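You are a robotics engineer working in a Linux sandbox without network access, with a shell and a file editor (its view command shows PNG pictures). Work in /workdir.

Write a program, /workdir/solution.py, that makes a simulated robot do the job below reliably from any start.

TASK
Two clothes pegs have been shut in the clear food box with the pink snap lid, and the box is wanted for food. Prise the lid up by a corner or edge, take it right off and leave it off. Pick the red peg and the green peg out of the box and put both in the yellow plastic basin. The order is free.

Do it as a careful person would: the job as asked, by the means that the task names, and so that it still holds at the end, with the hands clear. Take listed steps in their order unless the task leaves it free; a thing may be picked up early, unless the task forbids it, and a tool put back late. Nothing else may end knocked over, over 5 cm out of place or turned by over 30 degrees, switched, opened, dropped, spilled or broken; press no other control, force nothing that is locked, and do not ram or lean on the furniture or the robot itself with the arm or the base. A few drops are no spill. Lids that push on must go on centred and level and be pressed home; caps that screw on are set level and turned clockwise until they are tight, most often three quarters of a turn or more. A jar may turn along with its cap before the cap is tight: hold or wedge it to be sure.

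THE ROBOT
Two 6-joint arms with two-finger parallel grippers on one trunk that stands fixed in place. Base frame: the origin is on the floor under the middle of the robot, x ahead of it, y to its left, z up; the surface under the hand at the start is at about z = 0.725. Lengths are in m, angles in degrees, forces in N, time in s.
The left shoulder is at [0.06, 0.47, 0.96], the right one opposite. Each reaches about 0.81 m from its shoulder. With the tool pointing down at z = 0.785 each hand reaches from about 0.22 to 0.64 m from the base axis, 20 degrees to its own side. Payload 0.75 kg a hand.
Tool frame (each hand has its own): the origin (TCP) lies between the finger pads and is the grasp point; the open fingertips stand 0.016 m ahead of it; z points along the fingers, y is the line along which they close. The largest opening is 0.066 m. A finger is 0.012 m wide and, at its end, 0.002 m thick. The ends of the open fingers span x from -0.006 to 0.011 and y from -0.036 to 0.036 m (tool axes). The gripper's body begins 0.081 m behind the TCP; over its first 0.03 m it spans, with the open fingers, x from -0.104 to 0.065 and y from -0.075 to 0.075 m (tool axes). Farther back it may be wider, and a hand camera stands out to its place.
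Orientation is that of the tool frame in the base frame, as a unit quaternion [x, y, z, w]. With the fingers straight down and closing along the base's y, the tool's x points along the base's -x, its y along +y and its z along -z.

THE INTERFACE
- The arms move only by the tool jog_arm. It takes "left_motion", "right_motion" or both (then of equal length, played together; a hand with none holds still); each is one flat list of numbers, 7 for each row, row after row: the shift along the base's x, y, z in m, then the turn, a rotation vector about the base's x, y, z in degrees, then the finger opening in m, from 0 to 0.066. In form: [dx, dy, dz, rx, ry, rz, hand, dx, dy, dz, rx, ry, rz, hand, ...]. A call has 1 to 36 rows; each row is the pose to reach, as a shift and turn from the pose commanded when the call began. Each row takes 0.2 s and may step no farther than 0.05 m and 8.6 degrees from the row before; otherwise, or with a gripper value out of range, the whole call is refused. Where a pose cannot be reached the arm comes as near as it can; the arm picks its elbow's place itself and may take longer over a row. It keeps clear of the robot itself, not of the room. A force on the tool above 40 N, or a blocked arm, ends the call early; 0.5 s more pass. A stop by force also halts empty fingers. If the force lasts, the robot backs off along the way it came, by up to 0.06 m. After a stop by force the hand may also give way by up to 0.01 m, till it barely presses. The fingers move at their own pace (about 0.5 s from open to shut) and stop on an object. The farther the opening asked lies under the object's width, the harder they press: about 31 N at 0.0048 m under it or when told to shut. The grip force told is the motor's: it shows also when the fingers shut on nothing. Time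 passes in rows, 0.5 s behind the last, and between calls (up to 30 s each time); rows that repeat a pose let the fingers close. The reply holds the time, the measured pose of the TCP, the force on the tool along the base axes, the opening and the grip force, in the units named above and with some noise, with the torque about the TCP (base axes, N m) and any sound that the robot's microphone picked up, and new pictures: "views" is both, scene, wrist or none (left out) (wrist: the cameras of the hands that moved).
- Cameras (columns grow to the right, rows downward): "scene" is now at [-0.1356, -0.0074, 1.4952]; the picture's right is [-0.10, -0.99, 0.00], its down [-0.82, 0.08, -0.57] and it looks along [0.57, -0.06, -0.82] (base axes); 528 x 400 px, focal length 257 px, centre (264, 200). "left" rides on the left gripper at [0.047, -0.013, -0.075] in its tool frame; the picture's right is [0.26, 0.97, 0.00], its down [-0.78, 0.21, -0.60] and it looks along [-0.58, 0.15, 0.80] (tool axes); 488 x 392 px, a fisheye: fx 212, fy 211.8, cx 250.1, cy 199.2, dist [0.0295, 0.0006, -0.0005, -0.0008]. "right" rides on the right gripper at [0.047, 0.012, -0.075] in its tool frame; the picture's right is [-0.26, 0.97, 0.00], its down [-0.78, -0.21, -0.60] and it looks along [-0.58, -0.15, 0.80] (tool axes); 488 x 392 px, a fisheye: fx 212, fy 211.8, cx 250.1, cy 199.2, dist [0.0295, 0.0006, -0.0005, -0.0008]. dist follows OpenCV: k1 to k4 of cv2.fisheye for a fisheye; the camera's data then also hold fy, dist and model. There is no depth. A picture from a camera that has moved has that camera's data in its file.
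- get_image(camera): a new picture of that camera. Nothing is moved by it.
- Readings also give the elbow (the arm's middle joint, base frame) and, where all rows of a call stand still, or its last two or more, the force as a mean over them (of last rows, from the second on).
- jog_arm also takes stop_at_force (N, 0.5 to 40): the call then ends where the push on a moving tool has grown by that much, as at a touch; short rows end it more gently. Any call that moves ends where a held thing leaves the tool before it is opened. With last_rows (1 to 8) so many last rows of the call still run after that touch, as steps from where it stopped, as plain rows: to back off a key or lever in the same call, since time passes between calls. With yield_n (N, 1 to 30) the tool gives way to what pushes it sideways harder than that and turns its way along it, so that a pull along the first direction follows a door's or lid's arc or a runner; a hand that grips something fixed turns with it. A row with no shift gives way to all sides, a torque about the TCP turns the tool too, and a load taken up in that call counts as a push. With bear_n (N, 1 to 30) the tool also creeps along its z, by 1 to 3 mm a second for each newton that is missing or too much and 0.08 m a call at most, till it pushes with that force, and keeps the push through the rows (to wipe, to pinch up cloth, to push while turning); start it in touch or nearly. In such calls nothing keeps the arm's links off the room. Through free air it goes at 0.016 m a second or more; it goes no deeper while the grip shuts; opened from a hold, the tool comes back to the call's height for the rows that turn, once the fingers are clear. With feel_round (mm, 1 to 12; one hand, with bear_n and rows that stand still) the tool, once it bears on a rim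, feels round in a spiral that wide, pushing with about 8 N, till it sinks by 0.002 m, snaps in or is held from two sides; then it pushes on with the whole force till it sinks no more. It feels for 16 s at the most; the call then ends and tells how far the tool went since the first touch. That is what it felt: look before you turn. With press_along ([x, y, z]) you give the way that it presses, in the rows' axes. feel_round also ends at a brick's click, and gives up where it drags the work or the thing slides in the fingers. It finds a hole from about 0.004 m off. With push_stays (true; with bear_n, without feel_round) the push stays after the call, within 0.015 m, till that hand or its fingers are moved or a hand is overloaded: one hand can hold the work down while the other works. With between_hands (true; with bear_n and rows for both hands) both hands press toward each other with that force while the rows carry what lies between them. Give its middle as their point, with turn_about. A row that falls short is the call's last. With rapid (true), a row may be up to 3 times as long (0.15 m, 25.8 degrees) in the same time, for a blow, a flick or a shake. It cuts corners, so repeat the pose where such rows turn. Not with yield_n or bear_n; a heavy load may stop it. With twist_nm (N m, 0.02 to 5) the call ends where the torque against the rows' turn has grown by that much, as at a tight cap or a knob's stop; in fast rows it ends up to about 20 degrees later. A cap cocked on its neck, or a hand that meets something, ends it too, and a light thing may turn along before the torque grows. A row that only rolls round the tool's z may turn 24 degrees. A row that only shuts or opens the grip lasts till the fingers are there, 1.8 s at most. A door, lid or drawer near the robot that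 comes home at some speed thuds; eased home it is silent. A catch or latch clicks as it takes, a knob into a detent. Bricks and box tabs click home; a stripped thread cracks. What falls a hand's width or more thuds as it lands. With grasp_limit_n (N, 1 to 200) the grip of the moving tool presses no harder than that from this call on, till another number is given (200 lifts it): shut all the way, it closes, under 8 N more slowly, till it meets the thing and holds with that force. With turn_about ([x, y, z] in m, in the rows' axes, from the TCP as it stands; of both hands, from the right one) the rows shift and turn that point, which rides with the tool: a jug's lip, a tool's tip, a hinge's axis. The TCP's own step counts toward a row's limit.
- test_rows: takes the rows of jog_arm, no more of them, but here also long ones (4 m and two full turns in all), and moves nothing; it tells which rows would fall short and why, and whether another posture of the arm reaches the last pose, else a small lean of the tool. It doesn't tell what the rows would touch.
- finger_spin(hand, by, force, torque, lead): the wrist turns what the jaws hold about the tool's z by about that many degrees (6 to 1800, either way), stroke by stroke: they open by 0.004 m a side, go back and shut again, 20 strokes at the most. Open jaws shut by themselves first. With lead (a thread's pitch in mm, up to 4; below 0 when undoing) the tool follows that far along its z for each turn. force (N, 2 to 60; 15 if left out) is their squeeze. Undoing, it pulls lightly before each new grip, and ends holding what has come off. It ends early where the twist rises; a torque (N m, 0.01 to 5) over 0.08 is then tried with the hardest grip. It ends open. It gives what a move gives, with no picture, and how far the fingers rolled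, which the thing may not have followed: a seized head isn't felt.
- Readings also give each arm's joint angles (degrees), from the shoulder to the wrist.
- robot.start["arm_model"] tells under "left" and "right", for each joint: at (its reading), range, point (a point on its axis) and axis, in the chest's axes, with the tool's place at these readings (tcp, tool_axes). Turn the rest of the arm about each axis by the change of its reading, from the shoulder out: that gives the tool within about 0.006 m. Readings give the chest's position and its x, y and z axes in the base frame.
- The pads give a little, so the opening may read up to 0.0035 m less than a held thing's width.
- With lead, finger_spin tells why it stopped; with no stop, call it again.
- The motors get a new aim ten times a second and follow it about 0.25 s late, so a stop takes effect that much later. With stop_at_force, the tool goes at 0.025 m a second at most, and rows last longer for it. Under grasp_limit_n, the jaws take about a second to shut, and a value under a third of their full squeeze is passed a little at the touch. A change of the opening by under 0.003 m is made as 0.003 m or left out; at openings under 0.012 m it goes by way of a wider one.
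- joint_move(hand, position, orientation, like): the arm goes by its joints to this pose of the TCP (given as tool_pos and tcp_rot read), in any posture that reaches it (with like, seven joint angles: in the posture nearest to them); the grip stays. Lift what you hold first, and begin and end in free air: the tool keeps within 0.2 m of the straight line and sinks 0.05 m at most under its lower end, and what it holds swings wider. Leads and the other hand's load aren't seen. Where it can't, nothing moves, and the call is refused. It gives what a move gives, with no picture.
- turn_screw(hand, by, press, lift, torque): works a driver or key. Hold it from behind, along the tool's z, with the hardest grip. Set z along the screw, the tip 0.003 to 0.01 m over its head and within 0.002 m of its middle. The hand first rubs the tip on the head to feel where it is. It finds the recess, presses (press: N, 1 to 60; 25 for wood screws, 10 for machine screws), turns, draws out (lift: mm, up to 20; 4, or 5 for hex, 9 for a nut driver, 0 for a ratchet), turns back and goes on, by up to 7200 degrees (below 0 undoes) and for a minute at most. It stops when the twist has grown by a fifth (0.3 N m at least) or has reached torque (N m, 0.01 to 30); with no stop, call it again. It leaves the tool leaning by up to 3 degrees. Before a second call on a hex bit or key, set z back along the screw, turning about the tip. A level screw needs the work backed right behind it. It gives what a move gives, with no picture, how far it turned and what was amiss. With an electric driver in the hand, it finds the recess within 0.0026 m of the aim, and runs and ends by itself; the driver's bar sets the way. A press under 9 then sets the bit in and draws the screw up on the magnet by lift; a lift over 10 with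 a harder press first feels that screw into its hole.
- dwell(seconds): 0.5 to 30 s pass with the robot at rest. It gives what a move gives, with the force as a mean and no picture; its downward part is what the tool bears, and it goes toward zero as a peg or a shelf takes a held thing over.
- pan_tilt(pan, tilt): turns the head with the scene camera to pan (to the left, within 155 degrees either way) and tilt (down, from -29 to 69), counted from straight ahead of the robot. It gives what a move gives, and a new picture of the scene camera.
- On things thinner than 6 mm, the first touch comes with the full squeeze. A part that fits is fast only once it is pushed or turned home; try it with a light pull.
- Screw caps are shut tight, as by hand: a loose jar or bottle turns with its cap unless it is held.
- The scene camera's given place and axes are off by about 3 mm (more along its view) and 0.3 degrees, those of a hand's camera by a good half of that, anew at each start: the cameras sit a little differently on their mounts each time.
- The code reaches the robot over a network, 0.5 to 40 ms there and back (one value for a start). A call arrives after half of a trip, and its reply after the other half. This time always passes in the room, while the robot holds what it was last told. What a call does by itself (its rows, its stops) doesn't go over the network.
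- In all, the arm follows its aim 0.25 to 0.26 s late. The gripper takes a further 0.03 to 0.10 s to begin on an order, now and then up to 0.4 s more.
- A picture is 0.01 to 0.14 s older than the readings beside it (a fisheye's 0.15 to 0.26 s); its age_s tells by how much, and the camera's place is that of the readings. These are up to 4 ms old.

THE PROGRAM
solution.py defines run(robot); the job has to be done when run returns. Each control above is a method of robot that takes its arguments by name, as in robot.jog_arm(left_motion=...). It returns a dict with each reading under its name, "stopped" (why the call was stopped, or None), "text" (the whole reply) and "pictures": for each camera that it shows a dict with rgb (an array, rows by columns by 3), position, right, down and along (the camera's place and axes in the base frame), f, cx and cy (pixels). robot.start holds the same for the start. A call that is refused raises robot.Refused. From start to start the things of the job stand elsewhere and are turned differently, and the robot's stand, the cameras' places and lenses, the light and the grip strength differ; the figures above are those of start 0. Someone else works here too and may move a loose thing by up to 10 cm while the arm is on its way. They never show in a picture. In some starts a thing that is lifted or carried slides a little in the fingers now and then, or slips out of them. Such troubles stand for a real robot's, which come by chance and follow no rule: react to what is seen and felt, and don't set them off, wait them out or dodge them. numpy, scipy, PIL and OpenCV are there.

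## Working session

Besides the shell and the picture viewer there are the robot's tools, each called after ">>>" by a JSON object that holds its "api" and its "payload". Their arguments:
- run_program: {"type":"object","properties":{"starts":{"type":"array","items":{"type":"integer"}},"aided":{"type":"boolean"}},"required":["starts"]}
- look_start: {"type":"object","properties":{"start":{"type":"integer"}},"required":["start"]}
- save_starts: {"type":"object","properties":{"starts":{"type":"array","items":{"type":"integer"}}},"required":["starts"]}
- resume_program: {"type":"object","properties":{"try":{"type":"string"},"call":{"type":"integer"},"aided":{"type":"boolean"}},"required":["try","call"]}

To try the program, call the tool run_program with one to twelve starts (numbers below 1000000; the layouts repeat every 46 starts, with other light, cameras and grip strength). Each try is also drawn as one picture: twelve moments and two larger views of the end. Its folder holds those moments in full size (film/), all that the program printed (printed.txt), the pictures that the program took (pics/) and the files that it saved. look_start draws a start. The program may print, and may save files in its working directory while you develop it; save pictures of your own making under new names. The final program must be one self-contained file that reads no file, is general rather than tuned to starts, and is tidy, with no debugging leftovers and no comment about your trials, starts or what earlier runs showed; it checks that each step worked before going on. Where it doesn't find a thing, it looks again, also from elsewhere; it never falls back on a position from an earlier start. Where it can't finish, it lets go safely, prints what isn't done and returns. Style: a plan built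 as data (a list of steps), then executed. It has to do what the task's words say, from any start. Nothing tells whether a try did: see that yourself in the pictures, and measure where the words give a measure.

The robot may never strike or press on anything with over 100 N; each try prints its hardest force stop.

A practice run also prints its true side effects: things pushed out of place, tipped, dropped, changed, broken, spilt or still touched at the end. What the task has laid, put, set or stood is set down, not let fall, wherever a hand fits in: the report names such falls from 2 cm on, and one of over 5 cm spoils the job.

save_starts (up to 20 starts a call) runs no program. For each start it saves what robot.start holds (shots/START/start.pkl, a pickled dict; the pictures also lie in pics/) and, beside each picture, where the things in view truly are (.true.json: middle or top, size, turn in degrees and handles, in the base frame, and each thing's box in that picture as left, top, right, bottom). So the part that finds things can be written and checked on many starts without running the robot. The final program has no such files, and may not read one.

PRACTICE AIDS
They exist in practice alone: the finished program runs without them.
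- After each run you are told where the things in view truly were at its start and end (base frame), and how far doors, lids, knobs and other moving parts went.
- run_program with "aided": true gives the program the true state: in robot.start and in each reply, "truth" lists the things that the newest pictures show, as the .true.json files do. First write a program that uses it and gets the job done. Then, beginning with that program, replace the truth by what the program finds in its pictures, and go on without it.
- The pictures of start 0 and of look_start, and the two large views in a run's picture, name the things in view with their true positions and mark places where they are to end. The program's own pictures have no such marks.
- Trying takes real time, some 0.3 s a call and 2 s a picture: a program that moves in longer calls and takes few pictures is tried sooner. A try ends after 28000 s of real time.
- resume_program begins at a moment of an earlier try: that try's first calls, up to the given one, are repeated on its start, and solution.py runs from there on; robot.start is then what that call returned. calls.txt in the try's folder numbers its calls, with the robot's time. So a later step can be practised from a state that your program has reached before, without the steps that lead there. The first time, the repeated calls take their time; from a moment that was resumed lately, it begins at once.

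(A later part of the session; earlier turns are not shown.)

>>> {"api": "run_program", "payload": {"starts": [322,323,324,325,326,327,328,329,330,331,332,333]}}

```text
start 322: the program ran to its end; ended at 313 s after 258 calls; force stops 0; side effects: none; picture: runs/098_start322/film.png
truly, at the start (base frame, m): food box middle [0.45, 0.02, 0.789], turned 90.0 degrees; plastic basin middle [0.364, -0.228, 0.751], turned -159.0 degrees; lid middle [0.45, 0.02, 0.816], turned 90.0 degrees; round chopping board middle [0.47, 0.02, 0.742], turned 90.0 degrees; clothes peg middle [0.651, 0.214, 0.73], turned 90.0 degrees; clothes peg jaw middle [0.651, 0.225, 0.73], turned to -0.0 degrees (shut 0.0, open 26.0)
truly, at the end (base frame, m): food box middle [0.458, 0.005, 0.789], turned 92.0 degrees; clothes peg middle [0.347, -0.257, 0.734], turned 90.0 degrees; plastic basin middle [0.354, -0.243, 0.751], turned -159.0 degrees; clothes peg middle [0.354, -0.223, 0.734], turned 103.0 degrees; tea cup middle [0.552, -0.719, 0.781], turned 90.0 degrees; clothes peg jaw middle [0.347, -0.246, 0.734], turned to -0.0 degrees (shut 0.0, open 26.0); lid middle [0.444, 0.269, 0.73], turned 94.0 degrees; tea tray middle [0.665, -0.65, 0.742], turned 87.0 degrees; tea cup middle [0.623, -0.798, 0.781], turned 90.0 degrees; clothes peg jaw middle [0.351, -0.212, 0.734], turned to -0.0 degrees (shut 0.0, open 26.0)
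truly, parts that move: clothes peg jaw turns from 0 (shut) to 26 (open) degrees: -0 at the start, -0 to -0 on the way, -0 at the end; clothes peg jaw turns from 0 (shut) to 26 (open) degrees: -0 at the start, -0 to -0 on the way, -0 at the end; clothes peg jaw turns from 0 (shut) to 26 (open) degrees: -0 at the start, -0 to -0 on the way, -0 at the end; clothes peg jaw turns from 0 (shut) to 26 (open) degrees: -0 at the start, -0 to -0 on the way, -0 at the end; clothes peg jaw turns from 0 (shut) to 26 (open) degrees: -0 at the start, -0 to -0 on the way, -0 at the end; clothes peg jaw turns from 0 (shut) to 26 (open) degrees: -0 at the start, -0 to -0 on the way, -0 at the end; clothes peg jaw turns from 0 (shut) to 26 (open) degrees: -0 at the start, -0 to -0 on the way, -0 at the end; clothes peg jaw turns from 0 (shut) to 26 (open) degrees: -0 at the start, -0 to -0 on the way, -0 at the end
Done: the lid is off and both pegs are in the basin.

start 323: the program ran to its end; ended at 309 s after 259 calls; force stops 0; side effects: none; picture: runs/098_start323/film.png
truly, at the start (base frame, m): food box middle [0.408, 0.1, 0.789], turned 90.0 degrees; plastic basin middle [0.443, -0.183, 0.751], turned 169.0 degrees; lid middle [0.408, 0.1, 0.816], turned 90.0 degrees; round chopping board middle [0.428, 0.1, 0.742], turned 90.0 degrees; clothes peg middle [0.609, 0.294, 0.73], turned 90.0 degrees; clothes peg jaw middle [0.609, 0.305, 0.73], turned to -0.0 degrees (shut 0.0, open 26.0)
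truly, at the end (base frame, m): food box middle [0.405, 0.08, 0.789], turned 89.0 degrees; clothes peg middle [0.431, -0.209, 0.734], turned 89.0 degrees; plastic basin middle [0.441, -0.194, 0.751], turned 169.0 degrees; clothes peg middle [0.438, -0.179, 0.734], turned 91.0 degrees; tea cup middle [0.452, -0.569, 0.781], turned 90.0 degrees; tea cup middle [0.458, -0.645, 0.781], turned 90.0 degrees; tea cup middle [0.523, -0.648, 0.781], turned 90.0 degrees; teapot lid middle [0.618, -0.616, 0.888], turned -120.0 degrees; lid middle [0.329, 0.343, 0.73], turned 88.0 degrees; garlic clove middle [0.436, -0.77, 0.732], turned 111.0 degrees; tea tray middle [0.565, -0.5, 0.742], turned 87.0 degrees; teapot middle [0.62, -0.613, 0.818], turned -120.0 degrees; garlic clove middle [0.434, -0.804, 0.732], turned 136.0 degrees; stone pestle middle [0.534, -0.799, 0.8], turned 90.0 degrees
truly, parts that move: clothes peg jaw turns from 0 (shut) to 26 (open) degrees: -0 at the start, -0 to -0 on the way, -0 at the end; clothes peg jaw turns from 0 (shut) to 26 (open) degrees: -0 at the start, -0 to -0 on the way, -0 at the end; clothes peg jaw turns from 0 (shut) to 26 (open) degrees: -0 at the start, -0 to -0 on the way, -0 at the end; clothes peg jaw turns from 0 (shut) to 26 (open) degrees: -0 at the start, -0 to -0 on the way, -0 at the end; clothes peg jaw turns from 0 (shut) to 26 (open) degrees: -0 at the start, -0 to -0 on the way, -0 at the end; clothes peg jaw turns from 0 (shut) to 26 (open) degrees: -0 at the start, -0 to -0 on the way, -0 at the end; clothes peg jaw turns from 0 (shut) to 26 (open) degrees: -0 at the start, -0 to -0 on the way, -0 at the end; clothes peg jaw turns from 0 (shut) to 26 (open) degrees: -0 at the start, -0 to -0 on the way, -0 at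 the end
Done: the lid is off and both pegs are in the basin.

start 324: the program ran to its end; ended at 212 s after 170 calls; force stops 0; side effects: none; picture: runs/098_start324/film.png
truly, at the start (base frame, m): food box middle [0.4, 0.109, 0.789], turned 90.0 degrees; plastic basin middle [0.384, -0.127, 0.751], turned -9.0 degrees; lid middle [0.4, 0.109, 0.816], turned 90.0 degrees; round chopping board middle [0.42, 0.109, 0.742], turned 90.0 degrees; clothes peg middle [0.601, 0.303, 0.73], turned 90.0 degrees; clothes peg jaw middle [0.601, 0.314, 0.73], turned to -0.0 degrees (shut 0.0, open 26.0); tea cup middle [0.501, -0.519, 0.781], turned 90.0 degrees; tea tray middle [0.615, -0.45, 0.742], turned 87.0 degrees
truly, at the end (base frame, m): food box middle [0.404, 0.1, 0.789], turned 94.0 degrees; clothes peg middle [0.37, -0.129, 0.734], turned 92.0 degrees; plastic basin middle [0.374, -0.106, 0.751], turned -12.0 degrees; clothes peg middle [0.382, -0.098, 0.734], turned 86.0 degrees; tea cup middle [0.501, -0.519, 0.781], turned 90.0 degrees; tea cup middle [0.508, -0.595, 0.781], turned 90.0 degrees; tea cup middle [0.572, -0.598, 0.781], turned 90.0 degrees; lid middle [0.386, 0.373, 0.73], turned 94.0 degrees; garlic clove middle [0.485, -0.72, 0.732], turned 111.0 degrees; garlic clove middle [0.484, -0.754, 0.732], turned 136.0 degrees; teapot lid middle [0.668, -0.566, 0.888], turned -120.0 degrees; garlic clove middle [0.526, -0.722, 0.732], turned 161.0 degrees; stone pestle middle [0.584, -0.749, 0.8], turned 90.0 degrees; garlic clove middle [0.525, -0.756, 0.732], turned -174.0 degrees; teapot middle [0.669, -0.563, 0.818], turned -120.0 degrees; tea tray middle [0.615, -0.45, 0.742], turned 87.0 degrees
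truly, parts that move: clothes peg jaw turns from 0 (shut) to 26 (open) degrees: -0 at the start, -0 to -0 on the way, -0 at the end; clothes peg jaw turns from 0 (shut) to 26 (open) degrees: -0 at the start, -0 to -0 on the way, -0 at the end; clothes peg jaw turns from 0 (shut) to 26 (open) degrees: -0 at the start, -0 to -0 on the way, -0 at the end; clothes peg jaw turns from 0 (shut) to 26 (open) degrees: -0 at the start, -0 to -0 on the way, -0 at the end; clothes peg jaw turns from 0 (shut) to 26 (open) degrees: -0 at the start, -0 to -0 on the way, -0 at the end; clothes peg jaw turns from 0 (shut) to 26 (open) degrees: -0 at the start, -0 to -0 on the way, -0 at the end; clothes peg jaw turns from 0 (shut) to 26 (open) degrees: -0 at the start, -0 to -0 on the way, -0 at the end; clothes peg jaw turns from 0 (shut) to 26 (open) degrees: -0 at the start, -0 to -0 on the way, -0 at the end
Done: the lid is off and both pegs are in the basin.

start 325: the program ran to its end; ended at 317 s after 262 calls; force stops 0; side effects: none; picture: runs/098_start325/film.png
truly, at the start (base frame, m): food box middle [0.486, 0.05, 0.789], turned 90.0 degrees; plastic basin middle [0.524, -0.233, 0.751], turned 70.0 degrees; lid middle [0.486, 0.05, 0.816], turned 90.0 degrees; round chopping board middle [0.506, 0.05, 0.742], turned 90.0 degrees
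truly, at the end (base frame, m): food box middle [0.489, 0.026, 0.789], turned 91.0 degrees; clothes peg middle [0.517, -0.254, 0.734], turned 89.0 degrees; plastic basin middle [0.524, -0.237, 0.751], turned 70.0 degrees; clothes peg middle [0.519, -0.229, 0.734], turned 88.0 degrees; tea cup middle [0.502, -0.619, 0.781], turned 90.0 degrees; tea cup middle [0.508, -0.695, 0.781], turned 90.0 degrees; tea cup middle [0.573, -0.698, 0.781], turned 90.0 degrees; teapot lid middle [0.668, -0.666, 0.888], turned -120.0 degrees; tea tray middle [0.615, -0.55, 0.742], turned 87.0 degrees; lid middle [0.389, 0.273, 0.73], turned 90.0 degrees; teapot middle [0.67, -0.663, 0.818], turned -120.0 degrees
truly, parts that move: clothes peg jaw turns from 0 (shut) to 26 (open) degrees: -0 at the start, -0 to -0 on the way, -0 at the end; clothes peg jaw turns from 0 (shut) to 26 (open) degrees: -0 at the start, -0 to -0 on the way, -0 at the end; clothes peg jaw turns from 0 (shut) to 26 (open) degrees: -0 at the start, -0 to -0 on the way, -0 at the end; clothes peg jaw turns from 0 (shut) to 26 (open) degrees: -0 at the start, -0 to -0 on the way, -0 at the end; clothes peg jaw turns from 0 (shut) to 26 (open) degrees: -0 at the start, -0 to -0 on the way, -0 at the end; clothes peg jaw turns from 0 (shut) to 26 (open) degrees: -0 at the start, -0 to -0 on the way, -0 at the end; clothes peg jaw turns from 0 (shut) to 26 (open) degrees: -0 at the start, -0 to -0 on the way, -0 at the end; clothes peg jaw turns from 0 (shut) to 26 (open) degrees: -0 at the start, -0 to -0 on the way, -0 at the end
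put the green peg in the basin: something is under the right hand
Done: the lid is off and both pegs are in the basin.

start 326: the program ran to its end; ended at 312 s after 253 calls; force stops 0; side effects: none; picture: runs/098_start326/film.png
truly, at the start (base frame, m): food box middle [0.4, 0.079, 0.789], turned 90.0 degrees; plastic basin middle [0.579, -0.194, 0.751], turned 103.0 degrees; lid middle [0.4, 0.079, 0.816], turned 90.0 degrees; round chopping board middle [0.42, 0.079, 0.742], turned 90.0 degrees; clothes peg middle [0.601, 0.273, 0.73], turned 90.0 degrees; clothes peg jaw middle [0.601, 0.284, 0.73], turned to -0.0 degrees (shut 0.0, open 26.0)
truly, at the end (base frame, m): food box middle [0.404, 0.067, 0.789], turned 91.0 degrees; clothes peg middle [0.566, -0.211, 0.734], turned 86.0 degrees; plastic basin middle [0.574, -0.197, 0.751], turned 102.0 degrees; tea cup middle [0.502, -0.769, 0.781], turned 90.0 degrees; lid middle [0.374, 0.33, 0.73], turned 97.0 degrees; tea tray middle [0.615, -0.7, 0.742], turned 87.0 degrees; tea cup middle [0.573, -0.848, 0.781], turned 90.0 degrees; teapot lid middle [0.668, -0.816, 0.888], turned -120.0 degrees
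truly, parts that move: clothes peg jaw turns from 0 (shut) to 26 (open) degrees: -0 at the start, -0 to -0 on the way, -0 at the end; clothes peg jaw turns from 0 (shut) to 26 (open) degrees: -0 at the start, -0 to -0 on the way, -0 at the end; clothes peg jaw turns from 0 (shut) to 26 (open) degrees: -0 at the start, -0 to -0 on the way, -0 at the end; clothes peg jaw turns from 0 (shut) to 26 (open) degrees: -0 at the start, -0 to -0 on the way, -0 at the end; clothes peg jaw turns from 0 (shut) to 26 (open) degrees: -0 at the start, -0 to -0 on the way, -0 at the end; clothes peg jaw turns from 0 (shut) to 26 (open) degrees: -0 at the start, -0 to -0 on the way, -0 at the end; clothes peg jaw turns from 0 (shut) to 26 (open) degrees: -0 at the start, -0 to -0 on the way, -0 at the end; clothes peg jaw turns from 0 (shut) to 26 (open) degrees: -0 at the start, -0 to -0 on the way, -0 at the end
Done: the lid is off and both pegs are in the basin.

start 327: the program ran to its end; ended at 310 s after 256 calls; force stops 0; side effects: none; picture: runs/098_start327/film.png
truly, at the start (base frame, m): food box middle [0.526, 0.15, 0.789], turned 90.0 degrees; plastic basin middle [0.464, -0.134, 0.751], turned -150.0 degrees; lid middle [0.526, 0.15, 0.816], turned 90.0 degrees; round chopping board middle [0.546, 0.15, 0.742], turned 90.0 degrees; clothes peg middle [0.727, 0.344, 0.73], turned 90.0 degrees; clothes peg jaw middle [0.727, 0.355, 0.73], turned to -0.0 degrees (shut 0.0, open 26.0)
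truly, at the end (base frame, m): food box middle [0.533, 0.136, 0.789], turned 93.0 degrees; clothes peg middle [0.449, -0.154, 0.734], turned 91.0 degrees; plastic basin middle [0.459, -0.138, 0.751], turned -152.0 degrees; clothes peg middle [0.452, -0.13, 0.734], turned 91.0 degrees; tea cup middle [0.458, -0.595, 0.781], turned 90.0 degrees; tea cup middle [0.451, -0.519, 0.781], turned 90.0 degrees; tea cup middle [0.522, -0.598, 0.781], turned 90.0 degrees; teapot lid middle [0.618, -0.566, 0.888], turned -120.0 degrees; garlic clove middle [0.435, -0.72, 0.732], turned 111.0 degrees; garlic clove middle [0.434, -0.754, 0.732], turned 136.0 degrees; garlic clove middle [0.476, -0.722, 0.732], turned 161.0 degrees; lid middle [0.404, 0.374, 0.73], turned 91.0 degrees; stone pestle middle [0.534, -0.749, 0.8], turned 90.0 degrees; teapot middle [0.619, -0.563, 0.818], turned -120.0 degrees; garlic clove middle [0.475, -0.756, 0.732], turned -174.0 degrees; tea tray middle [0.565, -0.45, 0.742], turned 87.0 degrees
truly, parts that move: clothes peg jaw turns from 0 (shut) to 26 (open) degrees: -0 at the start, -0 to -0 on the way, -0 at the end; clothes peg jaw turns from 0 (shut) to 26 (open) degrees: -0 at the start, -0 to -0 on the way, -0 at the end; clothes peg jaw turns from 0 (shut) to 26 (open) degrees: -0 at the start, -0 to -0 on the way, -0 at the end; clothes peg jaw turns from 0 (shut) to 26 (open) degrees: -0 at the start, -0 to -0 on the way, -0 at the end; clothes peg jaw turns from 0 (shut) to 26 (open) degrees: -0 at the start, -0 to -0 on the way, -0 at the end; clothes peg jaw turns from 0 (shut) to 26 (open) degrees: -0 at the start, -0 to -0 on the way, -0 at the end; clothes peg jaw turns from 0 (shut) to 26 (open) degrees: -0 at the start,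 -0 to -0 on the way, -0 at the end; clothes peg jaw turns from 0 (shut) to 26 (open) degrees: -0 at the start, -0 to -0 on the way, -0 at the end
Done: the lid is off and both pegs are in the basin.

start 328: the program ran to its end; ended at 309 s after 255 calls; force stops 0; side effects: none; picture: runs/098_start328/film.png
truly, at the start (base frame, m): food box middle [0.45, 0.191, 0.789], turned 90.0 degrees; plastic basin middle [0.591, -0.131, 0.751], turned -66.0 degrees; lid middle [0.45, 0.191, 0.816], turned 90.0 degrees; round chopping board middle [0.47, 0.191, 0.742], turned 90.0 degrees; clothes peg middle [0.651, 0.385, 0.73], turned 90.0 degrees; clothes peg jaw middle [0.651, 0.396, 0.73], turned to -0.0 degrees (shut 0.0, open 26.0)
truly, at the end (base frame, m): food box middle [0.455, 0.149, 0.789], turned 92.0 degrees; clothes peg middle [0.578, -0.163, 0.734], turned 92.0 degrees; plastic basin middle [0.584, -0.144, 0.751], turned -68.0 degrees; lid middle [0.4, 0.448, 0.73], turned 89.0 degrees; tea cup middle [0.551, -0.619, 0.781], turned 90.0 degrees; tea cup middle [0.558, -0.695, 0.781], turned 90.0 degrees; tea cup middle [0.622, -0.698, 0.781], turned 90.0 degrees; tea tray middle [0.665, -0.55, 0.742], turned 87.0 degrees; teapot lid middle [0.718, -0.666, 0.888], turned -120.0 degrees
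truly, parts that move: clothes peg jaw turns from 0 (shut) to 26 (open) degrees: -0 at the start, -0 to -0 on the way, -0 at the end; clothes peg jaw turns from 0 (shut) to 26 (open) degrees: -0 at the start, -0 to -0 on the way, -0 at the end; clothes peg jaw turns from 0 (shut) to 26 (open) degrees: -0 at the start, -0 to -0 on the way, -0 at the end; clothes peg jaw turns from 0 (shut) to 26 (open) degrees: -0 at the start, -0 to -0 on the way, -0 at the end; clothes peg jaw turns from 0 (shut) to 26 (open) degrees: -0 at the start, -0 to -0 on the way, -0 at the end; clothes peg jaw turns from 0 (shut) to 26 (open) degrees: -0 at the start, -0 to -0 on the way, -0 at the end; clothes peg jaw turns from 0 (shut) to 26 (open) degrees: -0 at the start, -0 to -0 on the way, -0 at the end; clothes peg jaw turns from 0 (shut) to 26 (open) degrees: -0 at the start, -0 to -0 on the way, -0 at the end
Done: the lid is off and both pegs are in the basin.

start 329: the program ran to its end; ended at 349 s after 284 calls; force stops 0; side effects: none; picture: runs/098_start329/film.png
truly, at the start (base frame, m): food box middle [0.394, 0.15, 0.789], turned 90.0 degrees; plastic basin middle [0.389, -0.132, 0.751], turned -102.0 degrees; lid middle [0.394, 0.15, 0.816], turned 90.0 degrees; round chopping board middle [0.414, 0.15, 0.742], turned 90.0 degrees; clothes peg middle [0.595, 0.344, 0.73], turned 90.0 degrees; clothes peg jaw middle [0.595, 0.355, 0.73], turned to -0.0 degrees (shut 0.0, open 26.0)
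truly, at the end (base frame, m): food box middle [0.396, 0.139, 0.789], turned 89.0 degrees; clothes peg middle [0.375, -0.15, 0.735], turned 77.0 degrees; plastic basin middle [0.388, -0.134, 0.751], turned -102.0 degrees; clothes peg middle [0.381, -0.126, 0.734], turned 87.0 degrees; lid middle [0.39, 0.415, 0.73], turned 84.0 degrees; tea cup middle [0.551, -0.519, 0.781], turned 90.0 degrees; tea cup middle [0.558, -0.595, 0.781], turned 90.0 degrees; garlic clove middle [0.535, -0.72, 0.732], turned 111.0 degrees; tea cup middle [0.622, -0.598, 0.781], turned 90.0 degrees; garlic clove middle [0.534, -0.754, 0.732], turned 136.0 degrees; garlic clove middle [0.576, -0.722, 0.732], turned 161.0 degrees; garlic clove middle [0.575, -0.756, 0.732], turned -174.0 degrees; stone pestle middle [0.634, -0.749, 0.8], turned 90.0 degrees; teapot lid middle [0.718, -0.566, 0.888], turned -120.0 degrees; clothes peg jaw middle [0.595, 0.355, 0.73], turned to -0.0 degrees (shut 0.0, open 26.0); tea tray middle [0.665, -0.45, 0.742], turned 87.0 degrees
truly, parts that move: clothes peg jaw turns from 0 (shut) to 26 (open) degrees: -0 at the start, -0 to -0 on the way, -0 at the end; clothes peg jaw turns from 0 (shut) to 26 (open) degrees: -0 at the start, -0 to -0 on the way, -0 at the end; clothes peg jaw turns from 0 (shut) to 26 (open) degrees: -0 at the start, -0 to -0 on the way, -0 at the end; clothes peg jaw turns from 0 (shut) to 26 (open) degrees: -0 at the start, -0 to -0 on the way, -0 at the end; clothes peg jaw turns from 0 (shut) to 26 (open) degrees: -0 at the start, -0 to -0 on the way, -0 at the end; clothes peg jaw turns from 0 (shut) to 26 (open) degrees: -0 at the start, -0 to -0 on the way, -0 at the end; clothes peg jaw turns from 0 (shut) to 26 (open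) degrees: -0 at the start, -0 to -0 on the way, -0 at the end; clothes peg jaw turns from 0 (shut) to 26 (open) degrees: -0 at the start, -0 to -0 on the way, -0 at the end
take the lid off: the fingers did not get the loose lid
Done: the lid is off and both pegs are in the basin.

start 330: the program ran to its end; ended at 272 s after 221 calls; force stops 0; side effects: none; picture: runs/098_start330/film.png
truly, at the start (base frame, m): food box middle [0.4, 0.294, 0.789], turned 90.0 degrees; plastic basin middle [0.409, 0.039, 0.751], turned -100.0 degrees; lid middle [0.4, 0.294, 0.816], turned 90.0 degrees; round chopping board middle [0.42, 0.294, 0.742], turned 90.0 degrees; clothes peg middle [0.601, 0.488, 0.73], turned 90.0 degrees; clothes peg jaw middle [0.601, 0.499, 0.73], turned to -0.0 degrees (shut 0.0, open 26.0)
truly, at the end (base frame, m): food box middle [0.382, 0.293, 0.789], turned 94.0 degrees; clothes peg middle [0.405, 0.029, 0.734], turned 91.0 degrees; plastic basin middle [0.406, 0.051, 0.751], turned -100.0 degrees; clothes peg middle [0.402, 0.057, 0.734], turned 96.0 degrees; tea cup middle [0.501, -0.569, 0.781], turned 90.0 degrees; lid middle [0.446, 0.563, 0.73], turned 94.0 degrees; tea cup middle [0.508, -0.645, 0.781], turned 90.0 degrees; tea cup middle [0.572, -0.648, 0.781], turned 90.0 degrees; teapot lid middle [0.668, -0.616, 0.888], turned -120.0 degrees; round chopping board middle [0.42, 0.294, 0.742], turned 90.0 degrees; tea tray middle [0.615, -0.5, 0.742], turned 87.0 degrees; teapot middle [0.669, -0.613, 0.818], turned -120.0 degrees; stone pestle middle [0.584, -0.799, 0.8], turned 90.0 degrees
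truly, parts that move: clothes peg jaw turns from 0 (shut) to 26 (open) degrees: -0 at the start, -0 to -0 on the way, -0 at the end; clothes peg jaw turns from 0 (shut) to 26 (open) degrees: -0 at the start, -0 to -0 on the way, -0 at the end; clothes peg jaw turns from 0 (shut) to 26 (open) degrees: -0 at the start, -0 to -0 on the way, -0 at the end; clothes peg jaw turns from 0 (shut) to 26 (open) degrees: -0 at the start, -0 to -0 on the way, -0 at the end; clothes peg jaw turns from 0 (shut) to 26 (open) degrees: -0 at the start, -0 to -0 on the way, -0 at the end; clothes peg jaw turns from 0 (shut) to 26 (open) degrees: -0 at the start, -0 to -0 on the way, -0 at the end; clothes peg jaw turns from 0 (shut) to 26 (open) degrees: -0 at the start, -0 to -0 on the way, -0 at the end; clothes peg jaw turns from 0 (shut) to 26 (open) degrees: -0 at the start, -0 to -0 on the way, -0 at the end
Done: the lid is off and both pegs are in the basin.

start 331: the program ran to its end; ended at 306 s after 252 calls; force stops 0; side effects: none; picture: runs/098_start331/film.png
truly, at the start (base frame, m): food box middle [0.45, 0.095, 0.789], turned 90.0 degrees; plastic basin middle [0.573, -0.227, 0.751], turned 160.0 degrees; lid middle [0.45, 0.095, 0.816], turned 90.0 degrees; round chopping board middle [0.47, 0.095, 0.742], turned 90.0 degrees; clothes peg middle [0.651, 0.289, 0.73], turned 90.0 degrees; clothes peg jaw middle [0.651, 0.3, 0.73], turned to -0.0 degrees (shut 0.0, open 26.0)
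truly, at the end (base frame, m): food box middle [0.452, 0.083, 0.789], turned 91.0 degrees; clothes peg middle [0.567, -0.241, 0.734], turned 88.0 degrees; plastic basin middle [0.575, -0.223, 0.751], turned 160.0 degrees; tea cup middle [0.551, -0.619, 0.781], turned 90.0 degrees; tea cup middle [0.558, -0.695, 0.781], turned 90.0 degrees; lid middle [0.423, 0.348, 0.73], turned 91.0 degrees; tea cup middle [0.622, -0.698, 0.781], turned 90.0 degrees; teapot lid middle [0.718, -0.666, 0.888], turned -120.0 degrees; tea tray middle [0.665, -0.55, 0.742], turned 87.0 degrees
truly, parts that move: clothes peg jaw turns from 0 (shut) to 26 (open) degrees: -0 at the start, -0 to -0 on the way, -0 at the end; clothes peg jaw turns from 0 (shut) to 26 (open) degrees: -0 at the start, -0 to -0 on the way, -0 at the end; clothes peg jaw turns from 0 (shut) to 26 (open) degrees: -0 at the start, -0 to -0 on the way, -0 at the end; clothes peg jaw turns from 0 (shut) to 26 (open) degrees: -0 at the start, -0 to -0 on the way, -0 at the end; clothes peg jaw turns from 0 (shut) to 26 (open) degrees: -0 at the start, -0 to -0 on the way, -0 at the end; clothes peg jaw turns from 0 (shut) to 26 (open) degrees: -0 at the start, -0 to -0 on the way, -0 at the end; clothes peg jaw turns from 0 (shut) to 26 (open) degrees: -0 at the start, -0 to -0 on the way, -0 at the end; clothes peg jaw turns from 0 (shut) to 26 (open) degrees: -0 at the start, -0 to -0 on the way, -0 at the end
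Done: the lid is off and both pegs are in the basin.

start 332: the program ran to its end; ended at 315 s after 254 calls; force stops 0; side effects: none; picture: runs/098_start332/film.png
truly, at the start (base frame, m): food box middle [0.526, 0.1, 0.789], turned 90.0 degrees; plastic basin middle [0.456, -0.176, 0.751], turned -143.0 degrees; lid middle [0.526, 0.1, 0.816], turned 90.0 degrees; round chopping board middle [0.546, 0.1, 0.742], turned 90.0 degrees
truly, at the end (base frame, m): food box middle [0.537, 0.095, 0.789], turned 94.0 degrees; clothes peg middle [0.448, -0.201, 0.734], turned 93.0 degrees; plastic basin middle [0.454, -0.183, 0.751], turned -144.0 degrees; clothes peg middle [0.453, -0.165, 0.734], turned 103.0 degrees; tea cup middle [0.551, -0.569, 0.781], turned 90.0 degrees; tea cup middle [0.558, -0.645, 0.781], turned 90.0 degrees; lid middle [0.412, 0.319, 0.73], turned 94.0 degrees; tea cup middle [0.622, -0.648, 0.781], turned 90.0 degrees; garlic clove middle [0.535, -0.77, 0.732], turned 111.0 degrees; teapot lid middle [0.718, -0.616, 0.888], turned -120.0 degrees; garlic clove middle [0.576, -0.772, 0.732], turned 161.0 degrees; tea tray middle [0.665, -0.5, 0.742], turned 87.0 degrees; garlic clove middle [0.575, -0.806, 0.732], turned -174.0 degrees; stone pestle middle [0.634, -0.799, 0.8], turned 90.0 degrees; teapot middle [0.719, -0.613, 0.818], turned -120.0 degrees
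truly, parts that move: clothes peg jaw turns from 0 (shut) to 26 (open) degrees: -0 at the start, -0 to -0 on the way, -0 at the end; clothes peg jaw turns from 0 (shut) to 26 (open) degrees: -0 at the start, -0 to -0 on the way, -0 at the end; clothes peg jaw turns from 0 (shut) to 26 (open) degrees: -0 at the start, -0 to -0 on the way, -0 at the end; clothes peg jaw turns from 0 (shut) to 26 (open) degrees: -0 at the start, -0 to -0 on the way, -0 at the end; clothes peg jaw turns from 0 (shut) to 26 (open) degrees: -0 at the start, -0 to -0 on the way, -0 at the end; clothes peg jaw turns from 0 (shut) to 26 (open) degrees: -0 at the start, -0 to -0 on the way, -0 at the end; clothes peg jaw turns from 0 (shut) to 26 (open) degrees: -0 at the start, -0 to -0 on the way, -0 at the end; clothes peg jaw turns from 0 (shut) to 26 (open) degrees: -0 at the start, -0 to -0 on the way, -0 at the end
Done: the lid is off and both pegs are in the basin.

start 333: the program ran to its end; ended at 300 s after 248 calls; force stops 0; side effects: none; picture: runs/098_start333/film.png
truly, at the start (base frame, m): food box middle [0.4, 0.236, 0.789], turned 90.0 degrees; plastic basin middle [0.463, -0.121, 0.751], turned 15.0 degrees; lid middle [0.4, 0.236, 0.816], turned 90.0 degrees; round chopping board middle [0.42, 0.236, 0.742], turned 90.0 degrees; clothes peg jaw middle [0.601, 0.441, 0.73], turned to -0.0 degrees (shut 0.0, open 26.0); clothes peg middle [0.601, 0.43, 0.73], turned 90.0 degrees
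truly, at the end (base frame, m): food box middle [0.407, 0.227, 0.789], turned 92.0 degrees; clothes peg middle [0.451, -0.146, 0.734], turned 96.0 degrees; plastic basin middle [0.457, -0.129, 0.751], turned 15.0 degrees; clothes peg middle [0.453, -0.111, 0.734], turned 116.0 degrees; lid middle [0.397, 0.51, 0.73], turned 97.0 degrees; tea cup middle [0.501, -0.519, 0.781], turned 90.0 degrees; tea cup middle [0.508, -0.595, 0.781], turned 90.0 degrees; tea cup middle [0.572, -0.598, 0.781], turned 90.0 degrees; garlic clove middle [0.485, -0.72, 0.732], turned 111.0 degrees; teapot lid middle [0.668, -0.566, 0.888], turned -120.0 degrees; garlic clove middle [0.526, -0.722, 0.732], turned 161.0 degrees; stone pestle middle [0.584, -0.749, 0.8], turned 90.0 degrees; garlic clove middle [0.525, -0.756, 0.732], turned -174.0 degrees; teapot middle [0.669, -0.563, 0.818], turned -120.0 degrees; tea tray middle [0.615, -0.45, 0.742], turned 87.0 degrees; clothes peg jaw middle [0.601, 0.441, 0.73], turned to -0.0 degrees (shut 0.0, open 26.0)
truly, parts that move: clothes peg jaw turns from 0 (shut) to 26 (open) degrees: -0 at the start, -0 to -0 on the way, -0 at the end; clothes peg jaw turns from 0 (shut) to 26 (open) degrees: -0 at the start, -0 to -0 on the way, -0 at the end; clothes peg jaw turns from 0 (shut) to 26 (open) degrees: -0 at the start, -0 to -0 on the way, -0 at the end; clothes peg jaw turns from 0 (shut) to 26 (open) degrees: -0 at the start, -0 to -0 on the way, -0 at the end; clothes peg jaw turns from 0 (shut) to 26 (open) degrees: -0 at the start, -0 to -0 on the way, -0 at the end; clothes peg jaw turns from 0 (shut) to 26 (open) degrees: -0 at the start, -0 to -0 on the way, -0 at the end; clothes peg jaw turns from 0 (shut) to 26 (open) degrees: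 -0 at the start, -0 to -0 on the way, -0 at the end; clothes peg jaw turns from 0 (shut) to 26 (open) degrees: -0 at the start, -0 to -0 on the way, -0 at the end
Done: the lid is off and both pegs are in the basin.
```

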